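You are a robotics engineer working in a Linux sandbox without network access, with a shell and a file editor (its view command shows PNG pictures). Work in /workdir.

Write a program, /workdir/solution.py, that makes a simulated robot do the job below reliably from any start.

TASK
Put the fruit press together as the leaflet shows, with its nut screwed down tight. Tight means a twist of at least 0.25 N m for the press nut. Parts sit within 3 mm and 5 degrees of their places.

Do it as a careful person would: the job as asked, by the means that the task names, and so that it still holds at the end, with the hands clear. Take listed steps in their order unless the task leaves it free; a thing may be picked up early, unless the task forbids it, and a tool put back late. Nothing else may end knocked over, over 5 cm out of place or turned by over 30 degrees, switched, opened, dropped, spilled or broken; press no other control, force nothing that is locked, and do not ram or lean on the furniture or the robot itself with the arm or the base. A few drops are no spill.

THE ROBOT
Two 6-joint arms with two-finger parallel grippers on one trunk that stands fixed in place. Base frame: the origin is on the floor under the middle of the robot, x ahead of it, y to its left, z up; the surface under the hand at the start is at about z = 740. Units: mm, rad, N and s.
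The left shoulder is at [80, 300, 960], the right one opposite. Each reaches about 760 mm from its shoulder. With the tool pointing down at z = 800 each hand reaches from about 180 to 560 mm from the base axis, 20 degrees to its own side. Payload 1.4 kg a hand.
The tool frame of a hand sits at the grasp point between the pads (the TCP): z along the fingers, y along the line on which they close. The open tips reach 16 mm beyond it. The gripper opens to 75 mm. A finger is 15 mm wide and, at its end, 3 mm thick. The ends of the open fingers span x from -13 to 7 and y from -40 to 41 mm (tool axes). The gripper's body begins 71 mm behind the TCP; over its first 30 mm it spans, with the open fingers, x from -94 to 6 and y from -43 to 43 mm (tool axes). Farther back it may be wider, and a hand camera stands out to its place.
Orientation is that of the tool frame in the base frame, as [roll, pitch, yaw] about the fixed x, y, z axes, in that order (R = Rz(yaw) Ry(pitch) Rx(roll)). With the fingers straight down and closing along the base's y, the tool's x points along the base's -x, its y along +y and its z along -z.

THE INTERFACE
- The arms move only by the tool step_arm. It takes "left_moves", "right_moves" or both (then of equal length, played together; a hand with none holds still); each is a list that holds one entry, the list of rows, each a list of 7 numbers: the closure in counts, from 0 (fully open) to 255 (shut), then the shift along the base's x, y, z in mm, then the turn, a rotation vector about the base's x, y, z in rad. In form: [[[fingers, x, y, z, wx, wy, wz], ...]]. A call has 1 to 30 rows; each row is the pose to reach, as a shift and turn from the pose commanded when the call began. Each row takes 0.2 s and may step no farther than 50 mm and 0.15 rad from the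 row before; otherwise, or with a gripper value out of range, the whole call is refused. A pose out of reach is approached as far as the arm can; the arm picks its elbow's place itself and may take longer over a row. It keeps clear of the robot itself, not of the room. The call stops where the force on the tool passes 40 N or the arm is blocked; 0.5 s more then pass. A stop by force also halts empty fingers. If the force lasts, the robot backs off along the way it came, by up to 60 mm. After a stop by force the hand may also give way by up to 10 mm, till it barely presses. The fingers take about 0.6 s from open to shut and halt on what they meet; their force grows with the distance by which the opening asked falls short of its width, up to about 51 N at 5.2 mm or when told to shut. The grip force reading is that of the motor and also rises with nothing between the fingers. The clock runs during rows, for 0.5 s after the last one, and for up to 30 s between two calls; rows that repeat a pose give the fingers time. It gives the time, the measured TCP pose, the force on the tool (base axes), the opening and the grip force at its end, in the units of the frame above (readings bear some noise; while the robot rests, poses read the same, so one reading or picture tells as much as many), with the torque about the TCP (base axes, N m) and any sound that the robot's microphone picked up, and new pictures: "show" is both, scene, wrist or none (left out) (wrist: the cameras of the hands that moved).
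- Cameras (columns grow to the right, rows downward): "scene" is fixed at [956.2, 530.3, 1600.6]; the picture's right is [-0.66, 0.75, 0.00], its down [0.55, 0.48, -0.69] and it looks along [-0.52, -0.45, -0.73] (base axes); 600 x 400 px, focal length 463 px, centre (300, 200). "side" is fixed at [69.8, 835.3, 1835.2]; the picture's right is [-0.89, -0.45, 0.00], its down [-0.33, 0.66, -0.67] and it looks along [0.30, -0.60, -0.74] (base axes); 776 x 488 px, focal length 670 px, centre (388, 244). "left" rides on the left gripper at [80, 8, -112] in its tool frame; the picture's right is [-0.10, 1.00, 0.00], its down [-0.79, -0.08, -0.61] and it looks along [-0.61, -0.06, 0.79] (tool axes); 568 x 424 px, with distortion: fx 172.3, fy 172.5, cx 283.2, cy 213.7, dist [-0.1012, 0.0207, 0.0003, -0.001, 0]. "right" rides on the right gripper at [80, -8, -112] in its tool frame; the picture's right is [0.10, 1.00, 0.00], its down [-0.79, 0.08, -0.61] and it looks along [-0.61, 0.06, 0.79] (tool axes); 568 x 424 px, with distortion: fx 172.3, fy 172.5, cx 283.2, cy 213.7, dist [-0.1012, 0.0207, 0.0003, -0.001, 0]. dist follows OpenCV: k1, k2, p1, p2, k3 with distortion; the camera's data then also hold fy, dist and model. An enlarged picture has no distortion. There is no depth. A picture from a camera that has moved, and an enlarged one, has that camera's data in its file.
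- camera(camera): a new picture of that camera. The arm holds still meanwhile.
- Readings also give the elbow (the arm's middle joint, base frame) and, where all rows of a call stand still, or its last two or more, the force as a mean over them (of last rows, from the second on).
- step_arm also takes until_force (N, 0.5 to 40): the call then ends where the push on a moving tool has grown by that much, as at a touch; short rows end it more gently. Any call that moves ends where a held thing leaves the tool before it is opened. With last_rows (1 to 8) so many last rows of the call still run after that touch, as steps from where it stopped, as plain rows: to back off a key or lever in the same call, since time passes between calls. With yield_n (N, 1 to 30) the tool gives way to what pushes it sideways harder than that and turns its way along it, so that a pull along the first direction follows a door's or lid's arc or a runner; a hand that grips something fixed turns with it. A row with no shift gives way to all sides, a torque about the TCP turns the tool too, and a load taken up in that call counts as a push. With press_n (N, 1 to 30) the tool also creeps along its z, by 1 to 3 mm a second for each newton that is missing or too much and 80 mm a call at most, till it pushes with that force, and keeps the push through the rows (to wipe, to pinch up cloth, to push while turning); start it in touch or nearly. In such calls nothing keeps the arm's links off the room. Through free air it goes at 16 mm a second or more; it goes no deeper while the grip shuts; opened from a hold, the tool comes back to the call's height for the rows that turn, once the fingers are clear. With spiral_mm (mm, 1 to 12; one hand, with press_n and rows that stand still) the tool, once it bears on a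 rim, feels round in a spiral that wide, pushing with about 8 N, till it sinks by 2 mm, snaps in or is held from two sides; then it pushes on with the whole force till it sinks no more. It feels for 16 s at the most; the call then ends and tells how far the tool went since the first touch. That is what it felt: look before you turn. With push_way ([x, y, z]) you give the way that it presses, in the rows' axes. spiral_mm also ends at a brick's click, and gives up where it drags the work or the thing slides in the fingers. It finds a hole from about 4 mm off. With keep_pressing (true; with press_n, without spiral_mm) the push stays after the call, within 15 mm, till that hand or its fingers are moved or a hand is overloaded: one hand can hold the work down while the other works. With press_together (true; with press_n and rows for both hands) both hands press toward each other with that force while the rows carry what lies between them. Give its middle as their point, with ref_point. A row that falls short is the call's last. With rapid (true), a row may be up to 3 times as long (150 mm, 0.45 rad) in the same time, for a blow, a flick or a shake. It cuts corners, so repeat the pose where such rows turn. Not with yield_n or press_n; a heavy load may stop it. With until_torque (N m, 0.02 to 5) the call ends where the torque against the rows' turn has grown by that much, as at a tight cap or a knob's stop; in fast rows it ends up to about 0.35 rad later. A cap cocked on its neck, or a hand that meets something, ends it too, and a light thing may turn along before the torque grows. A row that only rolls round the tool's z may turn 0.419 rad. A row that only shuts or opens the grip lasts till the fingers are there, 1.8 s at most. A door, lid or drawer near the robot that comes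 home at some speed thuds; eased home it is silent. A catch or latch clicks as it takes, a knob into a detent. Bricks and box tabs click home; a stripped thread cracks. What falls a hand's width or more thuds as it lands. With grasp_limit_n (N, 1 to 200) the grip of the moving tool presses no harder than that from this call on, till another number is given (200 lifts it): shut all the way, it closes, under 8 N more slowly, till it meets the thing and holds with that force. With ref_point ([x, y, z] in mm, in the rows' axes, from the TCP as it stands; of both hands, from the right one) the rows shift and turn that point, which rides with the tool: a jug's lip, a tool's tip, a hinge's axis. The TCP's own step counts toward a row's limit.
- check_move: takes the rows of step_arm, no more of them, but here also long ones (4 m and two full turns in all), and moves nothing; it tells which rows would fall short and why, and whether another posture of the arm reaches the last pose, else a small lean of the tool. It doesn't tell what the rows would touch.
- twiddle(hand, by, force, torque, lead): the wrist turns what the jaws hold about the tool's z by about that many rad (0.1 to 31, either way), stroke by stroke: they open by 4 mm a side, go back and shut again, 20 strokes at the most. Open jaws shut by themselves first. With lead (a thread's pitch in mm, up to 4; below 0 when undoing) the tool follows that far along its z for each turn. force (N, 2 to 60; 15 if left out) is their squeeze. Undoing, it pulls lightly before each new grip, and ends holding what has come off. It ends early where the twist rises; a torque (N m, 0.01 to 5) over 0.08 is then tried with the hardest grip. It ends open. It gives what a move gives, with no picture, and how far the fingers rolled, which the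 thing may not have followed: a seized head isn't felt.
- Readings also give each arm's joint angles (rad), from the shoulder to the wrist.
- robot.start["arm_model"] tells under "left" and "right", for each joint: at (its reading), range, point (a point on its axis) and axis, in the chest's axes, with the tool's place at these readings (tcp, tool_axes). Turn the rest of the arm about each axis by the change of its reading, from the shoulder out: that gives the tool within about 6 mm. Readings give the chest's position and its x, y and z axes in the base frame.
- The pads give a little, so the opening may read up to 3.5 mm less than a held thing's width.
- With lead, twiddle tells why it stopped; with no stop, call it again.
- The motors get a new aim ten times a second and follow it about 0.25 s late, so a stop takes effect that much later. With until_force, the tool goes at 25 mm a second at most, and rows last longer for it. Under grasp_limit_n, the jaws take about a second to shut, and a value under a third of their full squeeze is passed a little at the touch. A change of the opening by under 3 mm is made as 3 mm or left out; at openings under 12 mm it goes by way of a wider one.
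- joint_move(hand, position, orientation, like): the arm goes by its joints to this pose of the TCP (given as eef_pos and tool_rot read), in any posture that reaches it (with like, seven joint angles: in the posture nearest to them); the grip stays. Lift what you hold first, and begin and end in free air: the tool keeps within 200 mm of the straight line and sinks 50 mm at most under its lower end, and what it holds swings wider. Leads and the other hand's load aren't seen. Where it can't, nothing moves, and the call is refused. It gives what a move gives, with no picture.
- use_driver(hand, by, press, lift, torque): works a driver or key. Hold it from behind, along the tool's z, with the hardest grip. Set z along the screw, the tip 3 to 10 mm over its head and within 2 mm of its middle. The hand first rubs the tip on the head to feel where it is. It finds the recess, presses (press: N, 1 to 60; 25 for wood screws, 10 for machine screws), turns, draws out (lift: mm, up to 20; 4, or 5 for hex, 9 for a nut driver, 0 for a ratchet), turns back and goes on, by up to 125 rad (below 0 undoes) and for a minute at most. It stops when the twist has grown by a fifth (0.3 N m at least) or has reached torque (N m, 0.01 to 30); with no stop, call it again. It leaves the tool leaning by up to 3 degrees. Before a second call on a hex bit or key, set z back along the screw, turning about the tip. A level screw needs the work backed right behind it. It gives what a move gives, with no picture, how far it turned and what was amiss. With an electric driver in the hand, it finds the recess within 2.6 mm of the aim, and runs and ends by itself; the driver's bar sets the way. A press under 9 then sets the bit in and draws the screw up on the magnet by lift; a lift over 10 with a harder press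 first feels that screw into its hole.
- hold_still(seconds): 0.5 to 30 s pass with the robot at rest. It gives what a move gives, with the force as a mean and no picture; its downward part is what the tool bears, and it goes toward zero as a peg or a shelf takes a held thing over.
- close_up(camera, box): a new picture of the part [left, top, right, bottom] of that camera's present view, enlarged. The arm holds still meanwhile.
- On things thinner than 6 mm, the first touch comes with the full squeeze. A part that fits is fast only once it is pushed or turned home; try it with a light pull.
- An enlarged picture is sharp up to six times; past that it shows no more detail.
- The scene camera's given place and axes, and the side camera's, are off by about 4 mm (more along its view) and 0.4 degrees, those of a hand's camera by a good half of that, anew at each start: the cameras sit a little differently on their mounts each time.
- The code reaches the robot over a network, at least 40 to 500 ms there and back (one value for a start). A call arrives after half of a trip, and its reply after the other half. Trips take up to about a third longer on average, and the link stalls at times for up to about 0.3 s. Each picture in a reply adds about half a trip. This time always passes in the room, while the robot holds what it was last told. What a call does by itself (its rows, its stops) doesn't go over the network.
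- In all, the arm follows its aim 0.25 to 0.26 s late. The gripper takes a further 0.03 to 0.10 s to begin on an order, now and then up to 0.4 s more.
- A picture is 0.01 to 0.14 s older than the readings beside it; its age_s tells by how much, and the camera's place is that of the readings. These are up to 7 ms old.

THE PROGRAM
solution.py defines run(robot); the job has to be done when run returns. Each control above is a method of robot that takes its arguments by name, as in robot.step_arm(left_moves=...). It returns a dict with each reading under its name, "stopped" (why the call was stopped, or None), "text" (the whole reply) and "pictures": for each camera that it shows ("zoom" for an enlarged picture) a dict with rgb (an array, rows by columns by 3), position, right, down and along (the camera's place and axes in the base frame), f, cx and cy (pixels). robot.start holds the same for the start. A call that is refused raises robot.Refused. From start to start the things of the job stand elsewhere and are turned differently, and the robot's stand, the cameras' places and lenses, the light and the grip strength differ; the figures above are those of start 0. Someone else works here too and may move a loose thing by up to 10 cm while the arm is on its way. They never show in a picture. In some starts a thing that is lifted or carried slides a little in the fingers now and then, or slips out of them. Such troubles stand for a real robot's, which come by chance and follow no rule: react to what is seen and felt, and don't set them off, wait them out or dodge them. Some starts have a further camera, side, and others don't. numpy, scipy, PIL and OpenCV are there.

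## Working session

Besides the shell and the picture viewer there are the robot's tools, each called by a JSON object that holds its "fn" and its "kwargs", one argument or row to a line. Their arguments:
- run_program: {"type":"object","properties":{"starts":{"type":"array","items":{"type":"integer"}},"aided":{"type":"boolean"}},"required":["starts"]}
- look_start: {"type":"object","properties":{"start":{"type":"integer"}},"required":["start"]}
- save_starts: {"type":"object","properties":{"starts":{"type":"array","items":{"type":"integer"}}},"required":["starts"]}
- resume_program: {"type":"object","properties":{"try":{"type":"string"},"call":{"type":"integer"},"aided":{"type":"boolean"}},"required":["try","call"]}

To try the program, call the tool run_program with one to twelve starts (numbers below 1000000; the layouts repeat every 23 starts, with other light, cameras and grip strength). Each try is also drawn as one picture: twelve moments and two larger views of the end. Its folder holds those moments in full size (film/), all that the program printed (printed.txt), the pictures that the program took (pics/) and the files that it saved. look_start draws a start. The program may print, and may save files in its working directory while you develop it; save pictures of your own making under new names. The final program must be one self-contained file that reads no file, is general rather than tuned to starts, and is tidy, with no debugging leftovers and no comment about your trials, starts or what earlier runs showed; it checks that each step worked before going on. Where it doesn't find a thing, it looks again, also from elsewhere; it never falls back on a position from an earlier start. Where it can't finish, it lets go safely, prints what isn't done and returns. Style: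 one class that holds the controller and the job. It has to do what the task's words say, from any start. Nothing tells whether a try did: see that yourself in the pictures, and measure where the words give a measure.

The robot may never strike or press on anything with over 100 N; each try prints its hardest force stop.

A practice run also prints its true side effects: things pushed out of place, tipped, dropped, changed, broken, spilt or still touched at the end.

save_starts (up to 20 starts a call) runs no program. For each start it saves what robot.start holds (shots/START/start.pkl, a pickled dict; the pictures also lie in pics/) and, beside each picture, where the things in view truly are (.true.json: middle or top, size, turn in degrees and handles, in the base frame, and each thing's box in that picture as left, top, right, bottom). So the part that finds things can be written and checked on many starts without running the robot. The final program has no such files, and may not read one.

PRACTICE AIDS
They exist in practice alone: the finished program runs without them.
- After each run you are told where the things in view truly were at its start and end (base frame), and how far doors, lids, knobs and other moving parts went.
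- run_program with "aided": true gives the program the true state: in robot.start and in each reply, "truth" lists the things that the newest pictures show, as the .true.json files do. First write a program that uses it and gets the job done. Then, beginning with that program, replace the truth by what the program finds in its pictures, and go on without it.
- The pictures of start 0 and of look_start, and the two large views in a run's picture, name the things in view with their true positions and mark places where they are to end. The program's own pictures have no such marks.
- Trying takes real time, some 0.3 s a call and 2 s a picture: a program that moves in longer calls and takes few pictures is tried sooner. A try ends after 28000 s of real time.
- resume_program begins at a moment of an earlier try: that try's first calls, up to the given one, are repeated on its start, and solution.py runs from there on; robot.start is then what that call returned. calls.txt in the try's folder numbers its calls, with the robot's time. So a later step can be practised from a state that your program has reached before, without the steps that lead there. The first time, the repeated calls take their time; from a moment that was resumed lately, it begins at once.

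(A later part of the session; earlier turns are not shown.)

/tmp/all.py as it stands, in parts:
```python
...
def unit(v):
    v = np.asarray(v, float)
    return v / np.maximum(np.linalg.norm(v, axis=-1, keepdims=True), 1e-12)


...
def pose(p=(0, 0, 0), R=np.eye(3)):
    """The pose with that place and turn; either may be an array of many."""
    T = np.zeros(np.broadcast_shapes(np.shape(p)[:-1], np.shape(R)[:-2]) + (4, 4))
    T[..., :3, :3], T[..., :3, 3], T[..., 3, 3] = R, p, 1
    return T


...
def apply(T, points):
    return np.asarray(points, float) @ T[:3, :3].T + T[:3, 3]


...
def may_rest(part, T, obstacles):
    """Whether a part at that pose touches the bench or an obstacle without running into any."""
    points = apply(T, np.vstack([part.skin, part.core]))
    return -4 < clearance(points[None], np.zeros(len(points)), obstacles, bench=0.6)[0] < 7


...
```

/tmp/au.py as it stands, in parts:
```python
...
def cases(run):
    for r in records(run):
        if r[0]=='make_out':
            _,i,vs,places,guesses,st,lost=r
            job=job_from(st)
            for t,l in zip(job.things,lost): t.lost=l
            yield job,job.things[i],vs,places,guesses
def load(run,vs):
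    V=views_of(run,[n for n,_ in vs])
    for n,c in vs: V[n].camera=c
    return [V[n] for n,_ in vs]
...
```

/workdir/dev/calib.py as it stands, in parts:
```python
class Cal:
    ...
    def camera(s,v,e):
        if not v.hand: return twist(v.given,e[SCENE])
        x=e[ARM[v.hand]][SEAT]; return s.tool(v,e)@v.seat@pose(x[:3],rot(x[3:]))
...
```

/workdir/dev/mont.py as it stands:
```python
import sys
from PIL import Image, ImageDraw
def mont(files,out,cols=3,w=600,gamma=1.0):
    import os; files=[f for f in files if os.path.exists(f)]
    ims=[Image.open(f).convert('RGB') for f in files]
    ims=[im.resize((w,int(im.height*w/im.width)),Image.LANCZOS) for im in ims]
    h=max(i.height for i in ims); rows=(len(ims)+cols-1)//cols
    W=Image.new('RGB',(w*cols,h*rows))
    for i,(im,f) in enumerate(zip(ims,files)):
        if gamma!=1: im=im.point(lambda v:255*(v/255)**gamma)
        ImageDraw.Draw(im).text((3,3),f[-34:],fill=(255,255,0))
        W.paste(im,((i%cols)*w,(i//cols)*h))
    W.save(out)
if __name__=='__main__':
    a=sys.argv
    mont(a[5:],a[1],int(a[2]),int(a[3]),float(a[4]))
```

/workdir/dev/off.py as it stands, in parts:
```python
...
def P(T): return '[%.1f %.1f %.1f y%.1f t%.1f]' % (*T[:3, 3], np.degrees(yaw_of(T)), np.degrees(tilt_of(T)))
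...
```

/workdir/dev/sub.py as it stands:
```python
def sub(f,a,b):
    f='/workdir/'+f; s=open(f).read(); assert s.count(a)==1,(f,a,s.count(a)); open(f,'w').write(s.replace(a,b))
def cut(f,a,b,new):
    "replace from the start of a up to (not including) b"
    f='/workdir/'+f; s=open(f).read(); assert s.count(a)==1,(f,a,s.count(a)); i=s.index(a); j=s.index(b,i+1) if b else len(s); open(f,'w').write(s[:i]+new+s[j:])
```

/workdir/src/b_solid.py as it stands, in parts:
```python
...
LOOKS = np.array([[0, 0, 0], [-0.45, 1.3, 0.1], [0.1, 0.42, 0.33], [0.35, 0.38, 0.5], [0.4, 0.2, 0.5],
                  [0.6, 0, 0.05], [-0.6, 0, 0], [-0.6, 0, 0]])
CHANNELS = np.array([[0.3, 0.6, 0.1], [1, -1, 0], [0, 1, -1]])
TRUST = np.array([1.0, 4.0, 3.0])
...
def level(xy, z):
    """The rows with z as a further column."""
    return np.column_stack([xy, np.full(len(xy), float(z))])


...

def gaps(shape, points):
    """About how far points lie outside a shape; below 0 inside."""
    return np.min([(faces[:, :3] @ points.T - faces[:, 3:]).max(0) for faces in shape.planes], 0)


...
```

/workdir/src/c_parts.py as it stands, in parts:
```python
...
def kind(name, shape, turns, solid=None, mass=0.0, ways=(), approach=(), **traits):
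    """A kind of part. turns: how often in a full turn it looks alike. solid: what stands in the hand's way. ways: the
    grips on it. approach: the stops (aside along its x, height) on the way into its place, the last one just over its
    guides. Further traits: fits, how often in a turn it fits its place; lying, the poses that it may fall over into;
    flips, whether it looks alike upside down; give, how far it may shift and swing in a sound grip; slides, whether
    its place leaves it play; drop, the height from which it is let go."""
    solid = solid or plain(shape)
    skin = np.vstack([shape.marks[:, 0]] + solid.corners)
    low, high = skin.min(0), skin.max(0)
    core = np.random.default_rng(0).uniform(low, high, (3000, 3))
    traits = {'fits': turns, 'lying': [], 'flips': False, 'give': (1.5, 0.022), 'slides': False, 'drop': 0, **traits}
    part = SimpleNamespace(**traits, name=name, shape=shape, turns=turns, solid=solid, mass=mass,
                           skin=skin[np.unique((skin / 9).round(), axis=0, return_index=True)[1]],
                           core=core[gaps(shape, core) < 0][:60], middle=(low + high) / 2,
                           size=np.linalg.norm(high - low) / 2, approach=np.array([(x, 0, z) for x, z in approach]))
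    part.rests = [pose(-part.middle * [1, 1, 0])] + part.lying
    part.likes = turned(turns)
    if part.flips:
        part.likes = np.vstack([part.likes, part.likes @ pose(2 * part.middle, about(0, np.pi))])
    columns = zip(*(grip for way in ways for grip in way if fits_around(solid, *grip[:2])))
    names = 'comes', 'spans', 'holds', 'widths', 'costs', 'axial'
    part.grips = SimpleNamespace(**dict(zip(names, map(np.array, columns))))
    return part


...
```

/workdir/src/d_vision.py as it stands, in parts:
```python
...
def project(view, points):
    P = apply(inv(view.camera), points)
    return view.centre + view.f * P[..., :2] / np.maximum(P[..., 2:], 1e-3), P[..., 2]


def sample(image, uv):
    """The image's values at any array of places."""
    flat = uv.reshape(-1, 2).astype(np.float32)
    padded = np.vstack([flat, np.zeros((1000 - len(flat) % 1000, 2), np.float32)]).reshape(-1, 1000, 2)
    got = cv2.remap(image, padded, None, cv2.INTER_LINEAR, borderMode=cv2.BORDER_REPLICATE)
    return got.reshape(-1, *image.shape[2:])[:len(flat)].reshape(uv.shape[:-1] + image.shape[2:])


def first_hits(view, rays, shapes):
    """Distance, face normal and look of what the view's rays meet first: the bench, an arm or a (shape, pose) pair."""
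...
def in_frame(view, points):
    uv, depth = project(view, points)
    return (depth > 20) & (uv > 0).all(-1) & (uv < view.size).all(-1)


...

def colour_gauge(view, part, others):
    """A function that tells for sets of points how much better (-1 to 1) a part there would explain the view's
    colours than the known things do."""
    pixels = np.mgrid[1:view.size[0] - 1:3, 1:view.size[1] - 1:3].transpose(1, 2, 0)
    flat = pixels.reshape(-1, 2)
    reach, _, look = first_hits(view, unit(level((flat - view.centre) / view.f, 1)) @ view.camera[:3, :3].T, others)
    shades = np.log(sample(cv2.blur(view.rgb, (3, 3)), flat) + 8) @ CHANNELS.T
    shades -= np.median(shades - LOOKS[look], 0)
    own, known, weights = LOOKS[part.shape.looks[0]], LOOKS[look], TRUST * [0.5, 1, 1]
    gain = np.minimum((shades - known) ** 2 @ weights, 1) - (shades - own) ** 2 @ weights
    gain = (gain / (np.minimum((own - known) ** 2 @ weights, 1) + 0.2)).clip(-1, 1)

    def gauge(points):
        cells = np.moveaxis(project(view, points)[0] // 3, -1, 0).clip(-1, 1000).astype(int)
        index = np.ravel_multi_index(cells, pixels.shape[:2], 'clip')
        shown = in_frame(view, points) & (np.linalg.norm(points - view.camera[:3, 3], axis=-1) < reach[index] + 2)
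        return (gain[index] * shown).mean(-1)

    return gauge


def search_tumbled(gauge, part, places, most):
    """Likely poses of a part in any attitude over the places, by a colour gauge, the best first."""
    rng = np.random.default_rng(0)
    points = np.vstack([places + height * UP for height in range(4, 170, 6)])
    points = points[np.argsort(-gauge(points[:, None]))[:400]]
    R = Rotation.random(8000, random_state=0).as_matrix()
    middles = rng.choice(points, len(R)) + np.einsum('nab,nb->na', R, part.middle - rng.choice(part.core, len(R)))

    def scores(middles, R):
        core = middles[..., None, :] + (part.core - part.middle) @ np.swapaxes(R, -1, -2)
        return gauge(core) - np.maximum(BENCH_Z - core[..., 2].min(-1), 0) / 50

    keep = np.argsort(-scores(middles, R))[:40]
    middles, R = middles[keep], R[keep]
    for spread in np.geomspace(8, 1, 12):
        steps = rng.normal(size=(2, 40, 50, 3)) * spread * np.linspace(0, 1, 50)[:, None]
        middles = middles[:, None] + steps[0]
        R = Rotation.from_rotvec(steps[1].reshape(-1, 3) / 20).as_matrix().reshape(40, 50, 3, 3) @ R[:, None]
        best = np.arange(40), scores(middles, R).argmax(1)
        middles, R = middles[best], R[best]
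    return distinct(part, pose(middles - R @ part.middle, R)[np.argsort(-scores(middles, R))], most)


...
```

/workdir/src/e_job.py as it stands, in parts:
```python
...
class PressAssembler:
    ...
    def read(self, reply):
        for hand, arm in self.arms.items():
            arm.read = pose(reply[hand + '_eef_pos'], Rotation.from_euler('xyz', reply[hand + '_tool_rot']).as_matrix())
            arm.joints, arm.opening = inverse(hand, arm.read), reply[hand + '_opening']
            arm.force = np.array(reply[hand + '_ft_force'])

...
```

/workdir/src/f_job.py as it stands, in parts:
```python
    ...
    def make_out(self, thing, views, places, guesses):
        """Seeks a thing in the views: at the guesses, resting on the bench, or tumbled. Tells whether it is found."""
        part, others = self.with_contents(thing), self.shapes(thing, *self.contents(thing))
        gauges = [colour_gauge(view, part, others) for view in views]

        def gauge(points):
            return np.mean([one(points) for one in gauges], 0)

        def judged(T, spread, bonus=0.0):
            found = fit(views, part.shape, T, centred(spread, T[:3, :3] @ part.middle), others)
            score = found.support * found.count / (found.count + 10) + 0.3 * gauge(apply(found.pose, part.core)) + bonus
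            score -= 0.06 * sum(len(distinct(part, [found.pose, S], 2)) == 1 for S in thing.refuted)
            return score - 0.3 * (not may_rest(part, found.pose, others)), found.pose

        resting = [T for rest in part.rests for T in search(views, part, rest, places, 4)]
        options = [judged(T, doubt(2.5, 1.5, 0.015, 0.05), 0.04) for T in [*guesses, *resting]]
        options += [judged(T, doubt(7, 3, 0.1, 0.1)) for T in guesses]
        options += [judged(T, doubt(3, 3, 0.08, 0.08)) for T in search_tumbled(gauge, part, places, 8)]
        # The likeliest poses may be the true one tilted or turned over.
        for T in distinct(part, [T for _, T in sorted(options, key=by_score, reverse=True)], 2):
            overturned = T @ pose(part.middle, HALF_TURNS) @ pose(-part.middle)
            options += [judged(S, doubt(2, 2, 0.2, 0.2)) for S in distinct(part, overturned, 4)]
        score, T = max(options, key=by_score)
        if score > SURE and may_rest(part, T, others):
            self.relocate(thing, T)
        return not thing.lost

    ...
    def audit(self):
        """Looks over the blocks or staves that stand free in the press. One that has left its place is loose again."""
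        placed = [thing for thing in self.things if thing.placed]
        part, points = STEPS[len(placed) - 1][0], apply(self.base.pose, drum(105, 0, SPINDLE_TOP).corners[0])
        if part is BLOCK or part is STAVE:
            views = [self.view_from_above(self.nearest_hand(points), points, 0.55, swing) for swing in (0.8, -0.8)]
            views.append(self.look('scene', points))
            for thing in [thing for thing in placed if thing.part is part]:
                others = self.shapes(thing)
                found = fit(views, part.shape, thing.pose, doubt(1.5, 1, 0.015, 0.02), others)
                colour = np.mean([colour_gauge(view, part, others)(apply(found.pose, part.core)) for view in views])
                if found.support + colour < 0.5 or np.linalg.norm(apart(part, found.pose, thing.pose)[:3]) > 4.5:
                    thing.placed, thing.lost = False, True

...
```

```bash
cd /workdir; for s in 122 21 98 113; do echo "== $s"; grep -n -B9 "TROUBLE.*slipped" runs/040_start$s/log.txt | grep -v "fit BASE" | cut -c1-210; done
```

```text
== 122
181- 205.1   427    fit BLOCK (v30) sup 0.71 n 122 [-3.5 -2.7 -1.4 | -0.4 0.2 0.9] [682.1 -286.0 738.6 y108.3 t0.4] TRUE-EST [2.81 5.82 1.36] yaw -72.0 tilt 0
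182- 206.5   428    . call 103 r 2 miss [-1.69  1.19 -3.25] F [ 7.3  0.6 -0.6] open 38.2
183- 207.9   430    . call 104 r 3 miss [1.72 0.1  2.69] F [1.2 0.4 0.6] open 38.2
184- 208.8   431    . call 105 r 1 miss [ 1.12 -0.29  0.6 ] F [ 1.7 -0.3 -0.8] open 38.2
185- 211.4   436    . call 107 r 4 miss [-1.72  1.14 -4.51] F [-4.5 -0.5 -2.8] open 23.1
186- 211.4   436   put {block right merit 3.67 w24/38 lean 30 pad [ 0. 34. 63.] [685.5 -283.3 740.0 y107.4 t0.0] -> [0.0 25.5 67.0 y90.0 t0.0]}
187- 211.4   436    travel right [531.9 -18.1 911.7 y-180.0 t149.7]
188- 213.7   439     ROBOT step_arm stopped in row 5 (right hand): the held thing left the tool; the commanded pose is now the measured one ['stopped in row 5 (right hand): the held thing left the tool; the com
189- 213.7   439     . call 108 r 19 miss [ 101.96 -196.93   14.38] F [ 0.2 -0.8  0.4] open 0.0
190: 213.7   439     TROUBLE the block slipped out of the fingers
--
976- 977.0  1479    fit NUT (v128) sup 0.71 n 151 [0.3 0.7 -2.0 | 0.4 0.2 -0.2] [426.2 329.5 738.0 y-71.8 t0.4] 
977- 978.3  1480    . call 620 l 2 miss [-0.45  0.86 -1.42] F [-0.5 -0.3  1.2] open 47.7
978- 979.5  1481    . call 621 l 3 miss [ 0.26  1.42 -0.28] F [0.3 0.3 1.1] open 47.7
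979- 980.3  1481    . call 622 l 1 miss [ 0.56  0.72 -0.2 ] F [-0.3  0.7  0.5] open 47.7
980- 983.0  1484    . call 624 l 4 miss [-0.38 -0.52 -0.54] F [ 0.1 -0.5 -4.6] open 33.6
981- 983.0  1484   put {nut left merit 3.98 w34/48 lean 45 pad [ 0.  0. 25.] [425.9 328.8 740.0 y-71.6 t0.0] -> [0.0 0.0 160.4 y-60.0 t0.0]}
982- 983.0  1484    travel left [566.6 -43.8 948.5 y120.0 t135.1]
983- 986.0  1487     ROBOT step_arm stopped in row 9 (left hand): the held thing left the tool; the commanded pose is now the measured one ['stopped in row 9 (left hand): the held thing left the tool; the comma
984- 986.0  1487     . call 625 l 22 miss [-15.8  261.94 -74.71] F [1.1 1.2 0.4] open 0.0
985: 986.0  1487     TROUBLE the nut slipped out of the fingers
== 21
714- 623.0   992    -> {nut left merit 4.05 w34/48 lean 35 pad [ 0.  0. 25.] [411.5 379.6 740.0 y95.9 t0.0] -> [0.0 0.0 160.4 y-60.0 t0.0]}
715- 623.0   992   take {nut left merit 4.05 w34/48 lean 35 pad [ 0.  0. 25.] [411.5 379.6 740.0 y95.9 t0.0] -> [0.0 0.0 160.4 y-60.0 t0.0]}
716- 623.0   992    travel left [412.2 372.8 810.8 y-84.1 t145.0]
717- 631.8  1003     . call 426 l 23 miss [-0.06  0.71 -0.44] F [ 1.2 -0.2  0. ] open 48.4
718- 631.8  1004    fit NUT (v100) sup 0.80 n 165 [-0.4 1.4 -2.3 | 0.3 0.2 -1.4] [411.0 380.9 737.7 y94.5 t0.4] 
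719- 632.8  1005    . call 428 l 1 miss [-0.01 -0.93 -1.45] F [ 1.2 -0.4  0.3] open 48.4
720- 634.0  1006    . call 429 l 3 miss [-0.62  0.02 -1.56] F [0.2 0.3 2.6] open 48.4
721- 636.6  1008    ROBOT step_arm stopped in row 4 (left hand): the held thing left the tool; the commanded pose is now the measured one ['stopped in row 4 (left hand): the held thing left the tool; the comman
722- 636.6  1008    . call 431 l 4 miss [4.79 2.14 7.47] F [ 1.6  0.  -0.9] open 0.0
723: 636.6  1008    TROUBLE the nut slipped out of the fingers
== 98
695- 653.0  1006    fit COLLAR (v95) sup 0.68 n 130 [0.0 -1.2 -2.3 | 0.2 0.1 -0.0] [439.4 80.6 737.7 y0.0 t0.3] TRUE-EST [ 3.54 -5.62  2.28] yaw -101.0 tilt 0
696- 654.1  1007    . call 426 l 1 miss [-1.2   0.65 -0.64] F [-0.7  0.1  0.5] open 49.7
697- 655.3  1008    . call 427 l 3 miss [-0.19 -1.   -0.41] F [-1.1  0.9  1.1] open 49.7
698- 656.0  1009    . call 428 l 1 miss [-0.67  0.19  0.58] F [-2.1 -0.7  1.7] open 49.7
699- 659.2  1013    . call 430 l 4 miss [0.69 0.61 1.06] F [-0.8 -0.2 -3.7] open 34.6
700- 659.2  1013   put {collar left merit 3.98 w36/50 lean 45 pad [ 0.  0. 19.] [439.4 81.9 740.0 y0.0 t0.0] -> [0.0 0.0 133.0 y30.0 t0.0]}
701- 659.2  1013    travel left [563.9 -37.1 946.0 y120.4 t134.9]
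702- 660.8  1015     ROBOT step_arm stopped in row 4 (left hand): the held thing left the tool; the commanded pose is now the measured one ['stopped in row 4 (left hand): the held thing left the tool; the comma
703- 660.8  1015     . call 431 l 18 miss [-107.04  107.37  -72.37] F [-0.5 -0.6 -1.8] open 0.0
704: 660.8  1015     TROUBLE the collar slipped out of the fingers
== 113
237- 276.2   536    . call 145 r 2 miss [-1.62 -1.73 -3.18] F [ 2.3 -0.3 -0.2] open 38.3
238- 277.2   537    . call 146 r 1 miss [-1.17  1.49 -1.62] F [ 0.8 -0.2 -0.4] open 38.3
239- 278.6   539    . call 147 r 3 miss [0.58 1.1  0.41] F [1.9 0.2 0.2] open 38.3
240- 279.6   540    . call 148 r 1 miss [0.57 0.08 0.05] F [ 0.4  0.1 -0.6] open 38.3
241- 282.6   544    . call 150 r 4 miss [-1.05  1.31 -0.94] F [-5.  -0.2 -1.6] open 23.2
242- 282.6   544   put {block right merit 3.70 w24/38 lean 25 pad [ 0. 34. 63.] [638.7 -331.1 740.0 y62.3 t0.0] -> [0.0 -25.5 67.0 y90.0 t0.0]}
243- 282.6   544    travel right [480.9 -81.2 911.0 y-179.7 t154.8]
244- 284.9   546     ROBOT step_arm stopped in row 5 (right hand): the held thing left the tool; the commanded pose is now the measured one ['stopped in row 5 (right hand): the held thing left the tool; the com
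245- 284.9   546     . call 151 r 12 miss [ 113.1  -148.08   -3.53] F [-0.5  0.  -0.9] open 0.0
246: 284.9   546     TROUBLE the block slipped out of the fingers
--
704- 748.0  1145   take {hoop left merit 4.00 w14/28 lean 25 pad [70.  0. 20.] [646.2 318.3 740.0 y-179.1 t0.0] -> [0.0 0.0 126.0 y180.0 t0.0]}
705- 748.0  1145    travel left [576.1 322.8 807.2 y90.9 t155.0]
706- 753.6  1148     . call 429 l 16 miss [-0.14  0.05  2.14] F [-6.2 -0.1 -0.4] open 28.1
707- 753.6  1149    fit HOOP (v98) sup 0.78 n 173 [-4.2 1.8 -1.1 | 0.3 0.4 -0.1] [642.0 320.1 738.9 y-179.2 t0.5] TRUE-EST [ 3.96 -7.07  0.61] yaw -85.0 tilt 0
708- 755.3  1151    . call 431 l 2 miss [ 0.2  -1.06  0.24] F [ 6.1  0.9 -0.4] open 28.1
709- 756.7  1152    . call 432 l 3 miss [ 1.04 -0.46  1.71] F [-0.9 -0.2  0.2] open 28.1
710- 757.7  1152    . call 433 l 1 miss [-0.91  0.1  -0.32] F [-4.4 -1.  -0.2] open 28.1
711- 760.8  1155    ROBOT step_arm stopped in row 4 (left hand): the held thing left the tool; the commanded pose is now the measured one ['stopped in row 4 (left hand): the held thing left the tool; the comman
712- 760.8  1155    . call 435 l 4 miss [ 8.72  0.99 12.72] F [-0.9  0.  -0.4] open 0.0
713: 760.8  1155    TROUBLE the hoop slipped out of the fingers
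```

View /workdir/runs/040_start122/film.png

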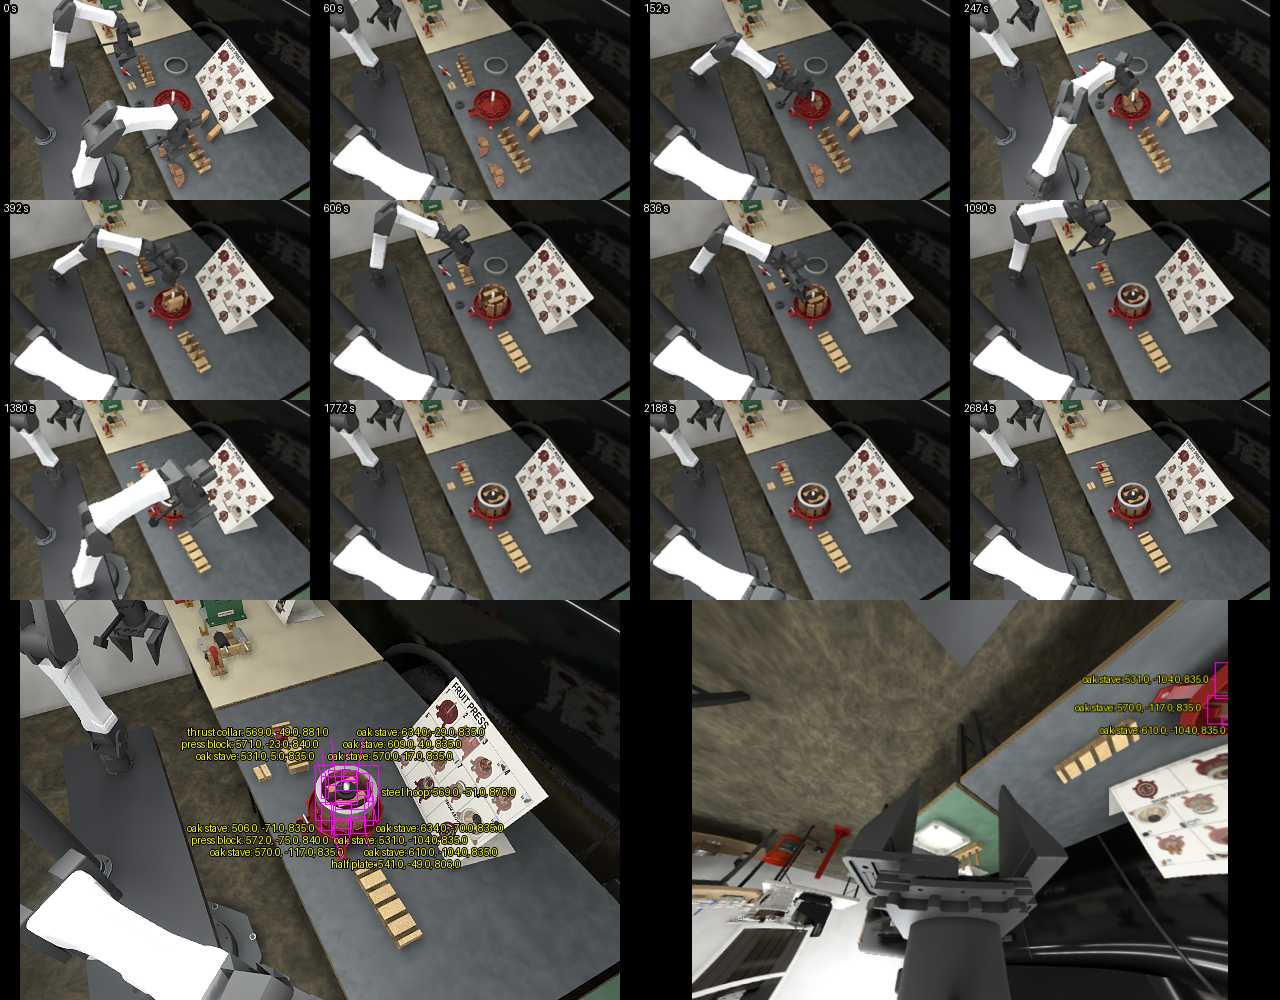

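```bash
cd /workdir; grep -n "make_out nut" runs/040_start122/log.txt | cut -c1-140 | head -5; cat dev/vw.py | head -20; sed -n 1,40p dev/au.py
```

```text
996: 998.1  1510    make_out nut (v129 v130 v131) False [555.6 213.8 740.0 y-69.3 t6.0] truth []
1000:1010.5  1536    make_out nut (v129 v130 v131 v132 v133) False [555.6 213.7 740.0 y-69.3 t6.0] truth []
1007:1034.6  1573    make_out nut (v134 v135 v136) False [555.7 213.6 740.0 y-69.3 t6.0] truth []
1011:1057.2  1622    make_out nut (v134 v135 v136 v137 v138) False [555.8 213.6 740.0 y-69.3 t6.0] truth []
1018:1094.1  1667    make_out nut (v139 v140 v141) False [555.8 213.6 740.0 y-69.3 t6.0] truth []
exec(open('/workdir/dev/off.py').read())
fs=[]
for a in sys.argv[2:]:
    run,n=a.split(':'); 
    v=views_of(run,[int(n)])[int(n)]; f='/tmp/%s_%s.png'%(run[-2:],n); cv2.imwrite(f,v.raw[...,::-1]); fs.append(f)
os.system('python /workdir/dev/mont.py /workdir/pics/%s 3 520 0.7 %s'%(sys.argv[1],' '.join(fs)))
exec(open('/workdir/dev/off.py').read())
def job_from(st):
    class R: start=pickle.load(open('/workdir/shots/0/start.pkl','rb')); Refused=KeyError
    job=PressAssembler(R); job.errors, job.cov, job.mounts = st['errors'], st['cov'], st['mounts']
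    job.things=[Thing(globals()[n],T,p) for n,T,p in st['things']]; job.base=job.things[0]; job.bench=st['bench']
    return job
def cases(run):
    for r in records(run):
        if r[0]=='make_out':
            _,i,vs,places,guesses,st,lost=r
            job=job_from(st)
            for t,l in zip(job.things,lost): t.lost=l
            yield job,job.things[i],vs,places,guesses
def load(run,vs):
    V=views_of(run,[n for n,_ in vs])
    for n,c in vs: V[n].camera=c
    return [V[n] for n,_ in vs]
if __name__=='__main__':
  for run in sorted(os.path.basename(os.path.dirname(f)) for f in glob.glob('/workdir/runs/02[78]_*/rec.pkl')):
    k=0
    for job,thing,vs,places,guesses in cases(run):
        if len(vs)!=3 or len(places)>3000 or np.linalg.norm(places.mean(0)-job.base.pose[:3,3])>110 or sum(t.placed for t in job.things)<4: continue
        k+=1
        if k>3: break
        views=load(run,vs); out=[]
        for part,place in STEPS[:15]:
            T=job.base.pose@place; own=[t for t in job.things if t.part is part and t.placed and job.sits(t,place,8)]
            if not own and part is not STAVE: continue
            others=job.shapes(*own)
            f=fit(views,part.shape,own[0].pose if own else T,doubt(1.5,1,0.015,0.02),others)
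            g=np.mean([colour_gauge(v,part,others)(apply(f.pose,part.core)) for v in views])
            out.append('%s%s %.2f/%d/%.1f'%('' if own else '!',part.name[:3],f.support,f.count,g))
        print(run,[n for n,_ in vs],' '.join(out),flush=True)
```

```bash
cd /workdir; R=040_start122; python dev/vw.py m036.png $R:129 $R:130 $R:131 $R:132 $R:133 $R:135
```

```text
(no output)
```

View /workdir/pics/m036.png

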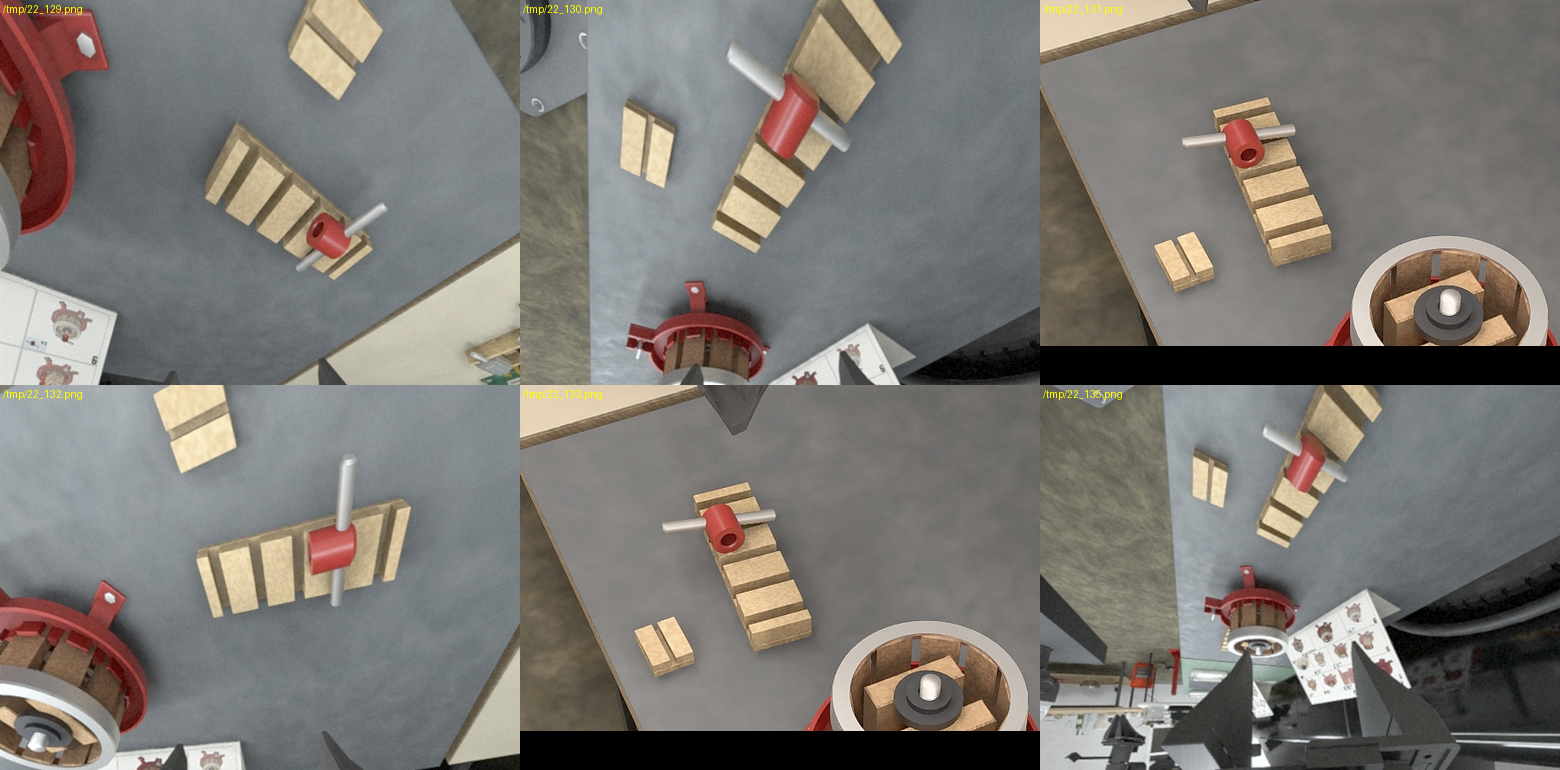

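```bash
cd /workdir; cat > dev/t1.py <<'E'
exec(open('/workdir/dev/au.py').read().split("\nif __name__")[0])
run,name=sys.argv[1:3]; ks=list(map(int,sys.argv[3:]))
_fit=fit; LOG=[]
def fit(views,shape,T,cov,others,rough=True):
    f=_fit(views,shape,T,cov,others,rough); LOG.append((f.support,f.count,T,f.pose,np.sqrt(cov[3,3]),others)); return f
k=-1
for job,thing,vs,places,guesses in cases(run):
    if not thing.part.name.startswith(name): continue
    k+=1
    if k not in ks: continue
    views=load(run,vs); t=time.time(); LOG.clear(); part=thing.part
    r=job.make_out(thing,views,places,list(guesses))
    print(run,k,[n for n,_ in vs],r,P(thing.pose),'%.0fs'%(time.time()-t))
    for i in np.argsort([-l[0] for l in LOG])[:6]:
        s,n,T,S,w,o=LOG[i]; print('  #%d sup %.2f n %d w %.2f'%(i,s,n,w),apply(T,part.middle).round(),T[:3,2],'->',apply(S,part.middle).round(),S[:3,2],S[:3,0],may_rest(part,S,o))
E
python dev/t1.py 040_start122 nut 0 1 2
```

```text
040_start122 0 [129, 130, 131] False [555.6 213.8 740.0 y-69.3 t6.0] 9s
  #27 sup 0.54 n 445 w 0.20 [522. 295. 786.] [ 0.02 -0.98 -0.21] -> [522. 291. 786.] [-0.05 -1.    0.  ] [ 0.34 -0.02 -0.94] False
  #23 sup 0.51 n 449 w 0.08 [525. 294. 787.] [0.16 0.93 0.34] -> [522. 295. 786.] [-0.02  0.98  0.21] [ 0.34  0.2  -0.92] False
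  #26 sup 0.51 n 447 w 0.20 [522. 295. 786.] [-0.02  0.98  0.21] -> [522. 295. 786.] [-0.03  0.98  0.19] [ 0.33  0.19 -0.93] False
  #22 sup 0.51 n 407 w 0.08 [524. 292. 782.] [-0.36 -0.91  0.23] -> [523. 293. 783.] [-0.11 -0.99  0.09] [-0.38  0.12  0.92] False
  #19 sup 0.47 n 381 w 0.08 [525. 293. 788.] [-0.06  0.72  0.69] -> [522. 295. 786.] [-0.15  0.74  0.65] [ 0.36  0.66 -0.66] False
  #17 sup 0.47 n 453 w 0.08 [524. 290. 787.] [ 0.48 -0.76 -0.44] -> [522. 291. 786.] [ 0.12 -0.92 -0.38] [ 0.42  0.39 -0.82] False
040_start122 1 [129, 130, 131, 132, 133] False [555.6 213.7 740.0 y-69.3 t6.0] 15s
  #27 sup 0.54 n 729 w 0.20 [522. 295. 787.] [ 0.15 -0.82 -0.55] -> [523. 293. 785.] [-0.03 -1.   -0.07] [ 0.37  0.05 -0.93] False
  #19 sup 0.53 n 699 w 0.08 [524. 294. 785.] [-0.22 -0.98  0.  ] -> [522. 291. 786.] [-0.06 -1.    0.01] [-0.38  0.03  0.92] False
  #24 sup 0.53 n 730 w 0.20 [522. 291. 786.] [-0.06 -1.    0.01] -> [522. 291. 786.] [-0.05 -1.   -0.01] [-0.38  0.01  0.93] False
  #25 sup 0.51 n 684 w 0.20 [522. 291. 786.] [ 0.06  1.   -0.01] -> [523. 296. 785.] [-0.03  0.98  0.18] [-0.33 -0.18  0.93] False
  #21 sup 0.47 n 614 w 0.08 [524. 295. 789.] [0.04 0.76 0.64] -> [522. 295. 787.] [-0.15  0.82  0.55] [ 0.37  0.56 -0.74] False
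  #26 sup 0.46 n 618 w 0.20 [522. 295. 787.] [-0.15  0.82  0.55] -> [522. 295. 787.] [-0.16  0.83  0.54] [ 0.37  0.56 -0.75] False
040_start122 2 [134, 135, 136] False [555.7 213.6 740.0 y-69.3 t6.0] 18s
  #24 sup 0.58 n 448 w 0.20 [522. 290. 786.] [-0.13 -0.99  0.09] -> [522. 291. 786.] [-0.08 -1.    0.03] [-0.35  0.06  0.94] False
  #26 sup 0.58 n 463 w 0.20 [523. 292. 786.] [ 0.06 -0.96 -0.27] -> [523. 293. 785.] [-0.   -1.   -0.09] [ 0.5   0.08 -0.86] False
  #25 sup 0.58 n 442 w 0.20 [522. 290. 786.] [ 0.13  0.99 -0.09] -> [523. 295. 785.] [-0.03  0.97  0.24] [-0.38 -0.23  0.89] False
  #27 sup 0.57 n 437 w 0.20 [523. 292. 786.] [-0.06  0.96  0.27] -> [523. 296. 785.] [-0.04  0.97  0.26] [ 0.38  0.25 -0.89] False
  #17 sup 0.54 n 452 w 0.08 [525. 291. 784.] [-0.33 -0.92  0.2 ] -> [522. 290. 786.] [-0.13 -0.99  0.09] [-0.48  0.14  0.87] False
  #19 sup 0.53 n 484 w 0.08 [523. 288. 790.] [ 0.31 -0.92 -0.26] -> [523. 292. 786.] [ 0.06 -0.96 -0.27] [ 0.51  0.26 -0.82] False
```

```bash
cd /workdir; python - <<'E'
exec(open('dev/sub.py').read())
C,D,F='src/c_parts.py','src/d_vision.py','src/f_job.py'
sub(C,"""    core = np.random.default_rng(0).uniform(low, high, (3000, 3))
""","""    core = np.random.default_rng(0).uniform(low, high, (3000, 3))
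    core = core[gaps(shape, core) < 0][:60]
""")
sub(C,"""                           core=core[gaps(shape, core) < 0][:60], middle=(low + high) / 2,
""","""                           core=core, middle=(low + high) / 2,
""")
sub(C,"""    part.rests = [pose(""","""    part.core_looks = np.array(shape.looks)[gaps(shape, core, np.argmin)]
    part.rests = [pose(""")
sub('src/b_solid.py','''def gaps(shape, points):
    """About how far points lie outside a shape; below 0 inside."""
    return np.min([''','''def gaps(shape, points, least=np.min):
    """About how far points lie outside a shape, below 0 inside; with np.argmin, which of its solids is the nearest."""
    return least([''')
cut(D,"def colour_gauge(view, part, others):","def search_tumbled",'''def colour_gauge(view, others):
    """A function that tells for sets of points how much better (-1 to 1) matter of their looks there would explain the
    view's colours than the known things do."""
    pixels = np.mgrid[1:view.size[0] - 1:3, 1:view.size[1] - 1:3].transpose(1, 2, 0)
    flat = pixels.reshape(-1, 2)
    reach, _, look = first_hits(view, unit(level((flat - view.centre) / view.f, 1)) @ view.camera[:3, :3].T, others)
    shades = np.log(sample(cv2.blur(view.rgb, (3, 3)), flat) + 8) @ CHANNELS.T
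    shades -= np.median(shades - LOOKS[look], 0)
    own, known, weights = LOOKS[:, None], LOOKS[look], TRUST * [0.5, 1, 1]
    gain = np.minimum((shades - known) ** 2 @ weights, 1) - (shades - own) ** 2 @ weights
    gain = (gain / (np.minimum((own - known) ** 2 @ weights, 1) + 0.2)).clip(-1, 1)

    def gauge(points, looks):
        cells = np.moveaxis(project(view, points)[0] // 3, -1, 0).clip(-1, 1000).astype(int)
        index = np.ravel_multi_index(cells, pixels.shape[:2], 'clip')
        shown = in_frame(view, points) & (np.linalg.norm(points - view.camera[:3, 3], axis=-1) < reach[index] + 2)
        return (gain[looks, index] * shown).mean(-1)

    return gauge


''')
sub(D,"gauge(points[:, None]))","gauge(points[:, None], part.shape.looks[0]))")
sub(D,"return gauge(core) - ","return gauge(core, part.core_looks) - ")
sub(F,"""        gauges = [colour_gauge(view, part, others) for view in views]

        def gauge(points):
            return np.mean([one(points) for one in gauges], 0)

""","""        gauge = colour_gauge(views, others)

""")
sub(F,"""            score = found.support * found.count / (found.count + 10) + 0.3 * gauge(apply(found.pose, part.core)) + bonus
""","""            score = found.support * found.count / (found.count + 10) + bonus
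            score += 0.3 * gauge(apply(found.pose, part.core), part.core_looks)
""")
sub(F,"np.mean([colour_gauge(view, part, others)(apply(found.pose, part.core)) for view in views])","colour_gauge(views, others)(apply(found.pose, part.core), part.core_looks)")
cut(D,"def colour_gauge(view, others):","def search_tumbled",'''def colour_gains(view, others):
    """For each look and each third pixel, how much better (-1 to 1) that look explains the colour than the known things
    do; and how far off those are."""
    pixels = np.mgrid[1:view.size[0] - 1:3, 1:view.size[1] - 1:3].transpose(1, 2, 0)
    flat = pixels.reshape(-1, 2)
    reach, _, look = first_hits(view, unit(level((flat - view.centre) / view.f, 1)) @ view.camera[:3, :3].T, others)
    shades = np.log(sample(cv2.blur(view.rgb, (3, 3)), flat) + 8) @ CHANNELS.T
    shades -= np.median(shades - LOOKS[look], 0)
    own, known, weights = LOOKS[:, None], LOOKS[look], TRUST * [0.5, 1, 1]
    gains = np.minimum((shades - known) ** 2 @ weights, 1) - (shades - own) ** 2 @ weights
    gains /= np.minimum((own - known) ** 2 @ weights, 1) + 0.2
    return gains.clip(-1, 1), reach.reshape(pixels.shape[:2])


def colour_gauge(views, others):
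    """A function that tells for sets of points, and their looks, how well the views' colours bear them out."""
    maps = [colour_gains(view, others) for view in views]

    def gauge(points, looks):
        total = 0
        for view, (gains, reach) in zip(views, maps):
            cells = np.moveaxis(project(view, points)[0] // 3, -1, 0).clip(-1, 1000).astype(int)
            index = np.ravel_multi_index(cells, reach.shape, 'clip')
            unhidden = np.linalg.norm(points - view.camera[:3, 3], axis=-1) < reach.ravel()[index] + 2
            total += gains[looks, index] * (in_frame(view, points) & unhidden)
        return total.mean(-1) / len(views)

    return gauge


''')
E
python dev/t1.py 040_start122 nut 0 1 2; cat dev/mc.py | head -50
```

```text
040_start122 0 [129, 130, 131] True [521.8 275.0 785.3 y-3.3 t91.4] 9s
  #17 sup 0.72 n 462 w 0.08 [525. 296. 783.] [ 0.17  0.99 -0.03] -> [523. 295. 785.] [ 0.05  1.   -0.02] [ 0.98 -0.06 -0.19] True
  #24 sup 0.72 n 467 w 0.20 [523. 295. 785.] [ 0.05  1.   -0.02] -> [523. 295. 785.] [ 0.05  1.   -0.02] [ 0.98 -0.06 -0.19] True
  #16 sup 0.71 n 467 w 0.08 [525. 294. 785.] [0.07 0.96 0.28] -> [523. 295. 785.] [ 0.06  1.   -0.01] [-0.98  0.06  0.19] True
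  #19 sup 0.68 n 461 w 0.08 [523. 291. 790.] [0.06 0.83 0.55] -> [523. 295. 784.] [0.07 0.99 0.08] [ 0.98 -0.05 -0.2 ] True
  #18 sup 0.64 n 454 w 0.08 [521. 288. 787.] [ 0.19  0.72 -0.67] -> [522. 294. 787.] [ 0.07  0.99 -0.12] [-0.98  0.09  0.18] True
  #20 sup 0.55 n 465 w 0.08 [523. 295. 788.] [ 0.14  0.74 -0.66] -> [522. 294. 787.] [ 0.06  0.98 -0.18] [ 0.98 -0.09 -0.16] True
040_start122 1 [129, 130, 131, 132, 133] True [521.9 275.1 785.2 y176.8 t90.9] 15s
  #17 sup 0.71 n 776 w 0.08 [521. 296. 792.] [ 0.04  0.83 -0.55] -> [523. 296. 785.] [ 0.05  1.   -0.03] [ 0.98 -0.06 -0.19] True
  #24 sup 0.71 n 776 w 0.20 [523. 295. 785.] [ 0.06  1.   -0.01] -> [523. 296. 785.] [ 0.05  1.   -0.02] [-0.98  0.06  0.19] True
  #16 sup 0.70 n 781 w 0.08 [524. 294. 784.] [0.08 0.97 0.22] -> [523. 295. 785.] [ 0.06  1.   -0.01] [-0.98  0.06  0.19] True
  #18 sup 0.70 n 776 w 0.08 [523. 293. 787.] [ 0.1   0.97 -0.23] -> [523. 296. 785.] [ 0.05  1.   -0.02] [-0.98  0.06  0.19] True
  #26 sup 0.48 n 793 w 0.20 [521. 295. 791.] [-0.26 -0.48  0.84] -> [521. 295. 791.] [-0.26 -0.48  0.84] [ 0.93 -0.35  0.1 ] True
  #22 sup 0.48 n 787 w 0.08 [520. 291. 792.] [-0.39 -0.37  0.85] -> [521. 295. 791.] [-0.26 -0.48  0.84] [ 0.93 -0.34  0.09] True
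040_start122 2 [134, 135, 136] True [522.0 274.8 783.3 y177.0 t87.0] 18s
  #24 sup 0.74 n 463 w 0.20 [523. 295. 785.] [0.06 1.   0.01] -> [523. 295. 784.] [0.06 1.   0.05] [-0.98  0.05  0.19] True
  #16 sup 0.74 n 473 w 0.08 [524. 293. 786.] [ 0.04  0.99 -0.1 ] -> [523. 295. 785.] [0.06 1.   0.01] [-0.98  0.05  0.19] True
  #26 sup 0.73 n 471 w 0.20 [522. 297. 789.] [ 0.2   0.76 -0.62] -> [523. 295. 785.] [ 0.05  1.   -0.01] [-0.98  0.06  0.19] True
  #18 sup 0.73 n 461 w 0.08 [525. 297. 784.] [0.1  0.84 0.53] -> [523. 295. 784.] [0.07 0.99 0.16] [ 0.98 -0.04 -0.18] True
  #17 sup 0.73 n 466 w 0.08 [523. 296. 790.] [ 0.06  0.92 -0.39] -> [523. 295. 785.] [ 0.05  1.   -0.03] [ 0.98 -0.06 -0.19] True
  #25 sup 0.55 n 436 w 0.20 [523. 295. 785.] [-0.06 -1.   -0.01] -> [523. 291. 785.] [-0.09 -1.    0.01] [-0.85  0.09  0.51] False
exec(open('/workdir/dev/off.py').read())
RUNS=['028_start56','028_start58','028_start59','028_start60','028_start61','028_start34','028_start51','028_start48','026_start1','026_start8']
def chain_of(job,thing,place):
    moves=[]
    for _ in range(6):
        plan=job.plan_for(thing,job.ways_to_take(thing,thing.pose),place)
        if plan.merit==0: return moves+['notake' if job.ways_to_take(thing,thing.pose).merit.max()==0 else 'noway','X']
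        moves.append('%s%.1f%s'%(plan.hand[0],plan.merit,'H' if plan.onward else ''))
        plan=plan.onward or plan
        if plan.final: return moves
        thing.pose=job.base.pose@plan.end
    return moves+['X']
def trial(rng,name,rest,spread,yawspread):
    part=globals()[name]
    while True:
        step=rng.choice([i for i,(p,_) in enumerate(STEPS) if p is part]); run=rng.choice(RUNS)
        job=job_of(run,'%02d'%step); loose=[t for t in job.things if t.part is part and not t.placed]
        thing=loose[rng.integers(len(loose))]; a=apply(thing.pose,part.middle)
        c=a+(job.base.pose[:3,3]-a)*(rng.random() if rng.random()<0.3 else 0)+rng.normal(size=3)*spread
        T=standing(c[0],c[1],BENCH_Z,yaw_of(thing.pose)+np.pi*rng.integers(2)+rng.normal()*yawspread)@part.rests[rest]
        if clearance(apply(T,part.skin)[None]+UP,np.zeros(len(part.skin)),job.obstacles(thing),bench=100)[0]>1 and np.linalg.norm((c-job.base.pose[:3,3])[:2])>115: break
    thing.pose=T; t=time.time(); moves=chain_of(job,thing,STEPS[step][1])
    return run[4:],c[:2].round(),round(np.degrees(yaw_of(T))),moves,round(time.time()-t,1)
if __name__=='__main__':
    for spec in sys.argv[2:]:
        name,rest=spec.split(':'); rng=np.random.default_rng(1)
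        res=[trial(rng,name,int(rest),50,0.6) for _ in range(int(sys.argv[1]))]
        print(spec,'ok %d/%d'%(sum(r[3][-1]!='X' for r in res),len(res)),'hand %d'%sum('H' in ''.join(r[3]) for r in res),'moves %.1f'%np.mean([len(r[3]) for r in res]),'time %.1f max %.1f'%(np.mean([r[4] for r in res]),max(r[4] for r in res)),flush=True)
        if os.environ.get('V'):
            for r in res:
                if r[3][-1]=='X': print('   ',*r)
```

```bash
cd /workdir; grep -n "=== STEP" runs/040_start94/log.txt | awk '{printf "%s:%s:%s ", $6,$2,$9}'; echo;  grep -n "=== STEP" runs/040_start122/log.txt | awk '{printf "%s:%s:%s ", $6,$2,$9}'; echo; grep -n -B14 -A3 "TROUBLE" runs/040_start97/log.txt | cut -c1-260
```

```text
0:158.4:49 1:190.9:70 2:223.7:95 3:321.4:150 4:362.7:186 5:387.8:206 6:435.1:233 7:477.2:257 8:510.1:277 9:552.2:302 10:588.0:328 11:628.9:352 12:661.5:372 13:697.9:397 14:741.5:423 after:2447: after:2483: after:2531: 
0:73.8:31 1:124.2:53 2:159.5:78 3:197.6:100 4:250.8:133 5:280.0:159 6:320.4:186 7:355.7:208 8:397.2:234 9:427.0:254 10:452.5:277 11:493.0:302 12:534.6:328 13:565.7:347 14:601.5:368 15:881.4:558 16:916.7:590 17:971.0:617 
53-  73.6   192   find nut (((v11 v13) <(5175, 3)>) ((v12 v14) <(5175, 3)>)) 1
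54-  73.6   211    -> ([111.4 566.2 740.0 y152.9 t0.0])
55-  73.6   211   find collar (((v11 v13) <(5175, 3)>) ((v12 v14) <(5175, 3)>)) 1
56-  73.6   214    -> ([288.1 320.5 740.0 y-0.0 t0.0])
57-  73.6   214   find hoop (((v11 v13) <(5175, 3)>) ((v12 v14) <(5175, 3)>)) 1
58-  73.6   216    -> ([373.4 685.3 740.0 y2.8 t0.0])
59-  73.6   216  === STEP 0 after call 32
60-  73.6   216  do_step
61-  73.6   216   choose (strainer[198.8 424.0 748.0 y39.1 t0.0]) ([-115.4 0.0 45.0 y0.0 t0.0])
62-  73.6   217    -> {strainer left merit 3.70 w3/17 lean -20 pad [ 0.  0. 31.] [198.8 424.0 748.0 y39.1 t0.0] -> [-115.4 0.0 45.0 y-0.0 t0.0]}
63-  73.6   217   take {strainer left merit 3.70 w3/17 lean -20 pad [ 0.  0. 31.] [198.8 424.0 748.0 y39.1 t0.0] -> [-115.4 0.0 45.0 y-0.0 t0.0]}
64-  73.6   217    travel left [199.6 423.1 828.6 y129.1 t160.0]
65- 100.2   245     ROBOT step_arm None ["left hand out of reach, approached as far as the arm can: row 25 (row 25: the arm would meet the robot's body; short by 6.0 mm and 0.017 rad)"]
66- 100.2   245     . call 33 l 25 miss [3.36 0.44 1.21] F [-1.5  0.7  1.3] open 16.8
67: 100.2   245     TROUBLE the left arm was stopped: out of reach
68- 100.2   245   free_hands
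69- 104.2   250    . call 36 l 3 miss [ 0.31 -1.13  0.64] F [-0.1  0.2 -1. ] open 26.9
70- 104.2   250   audit
```

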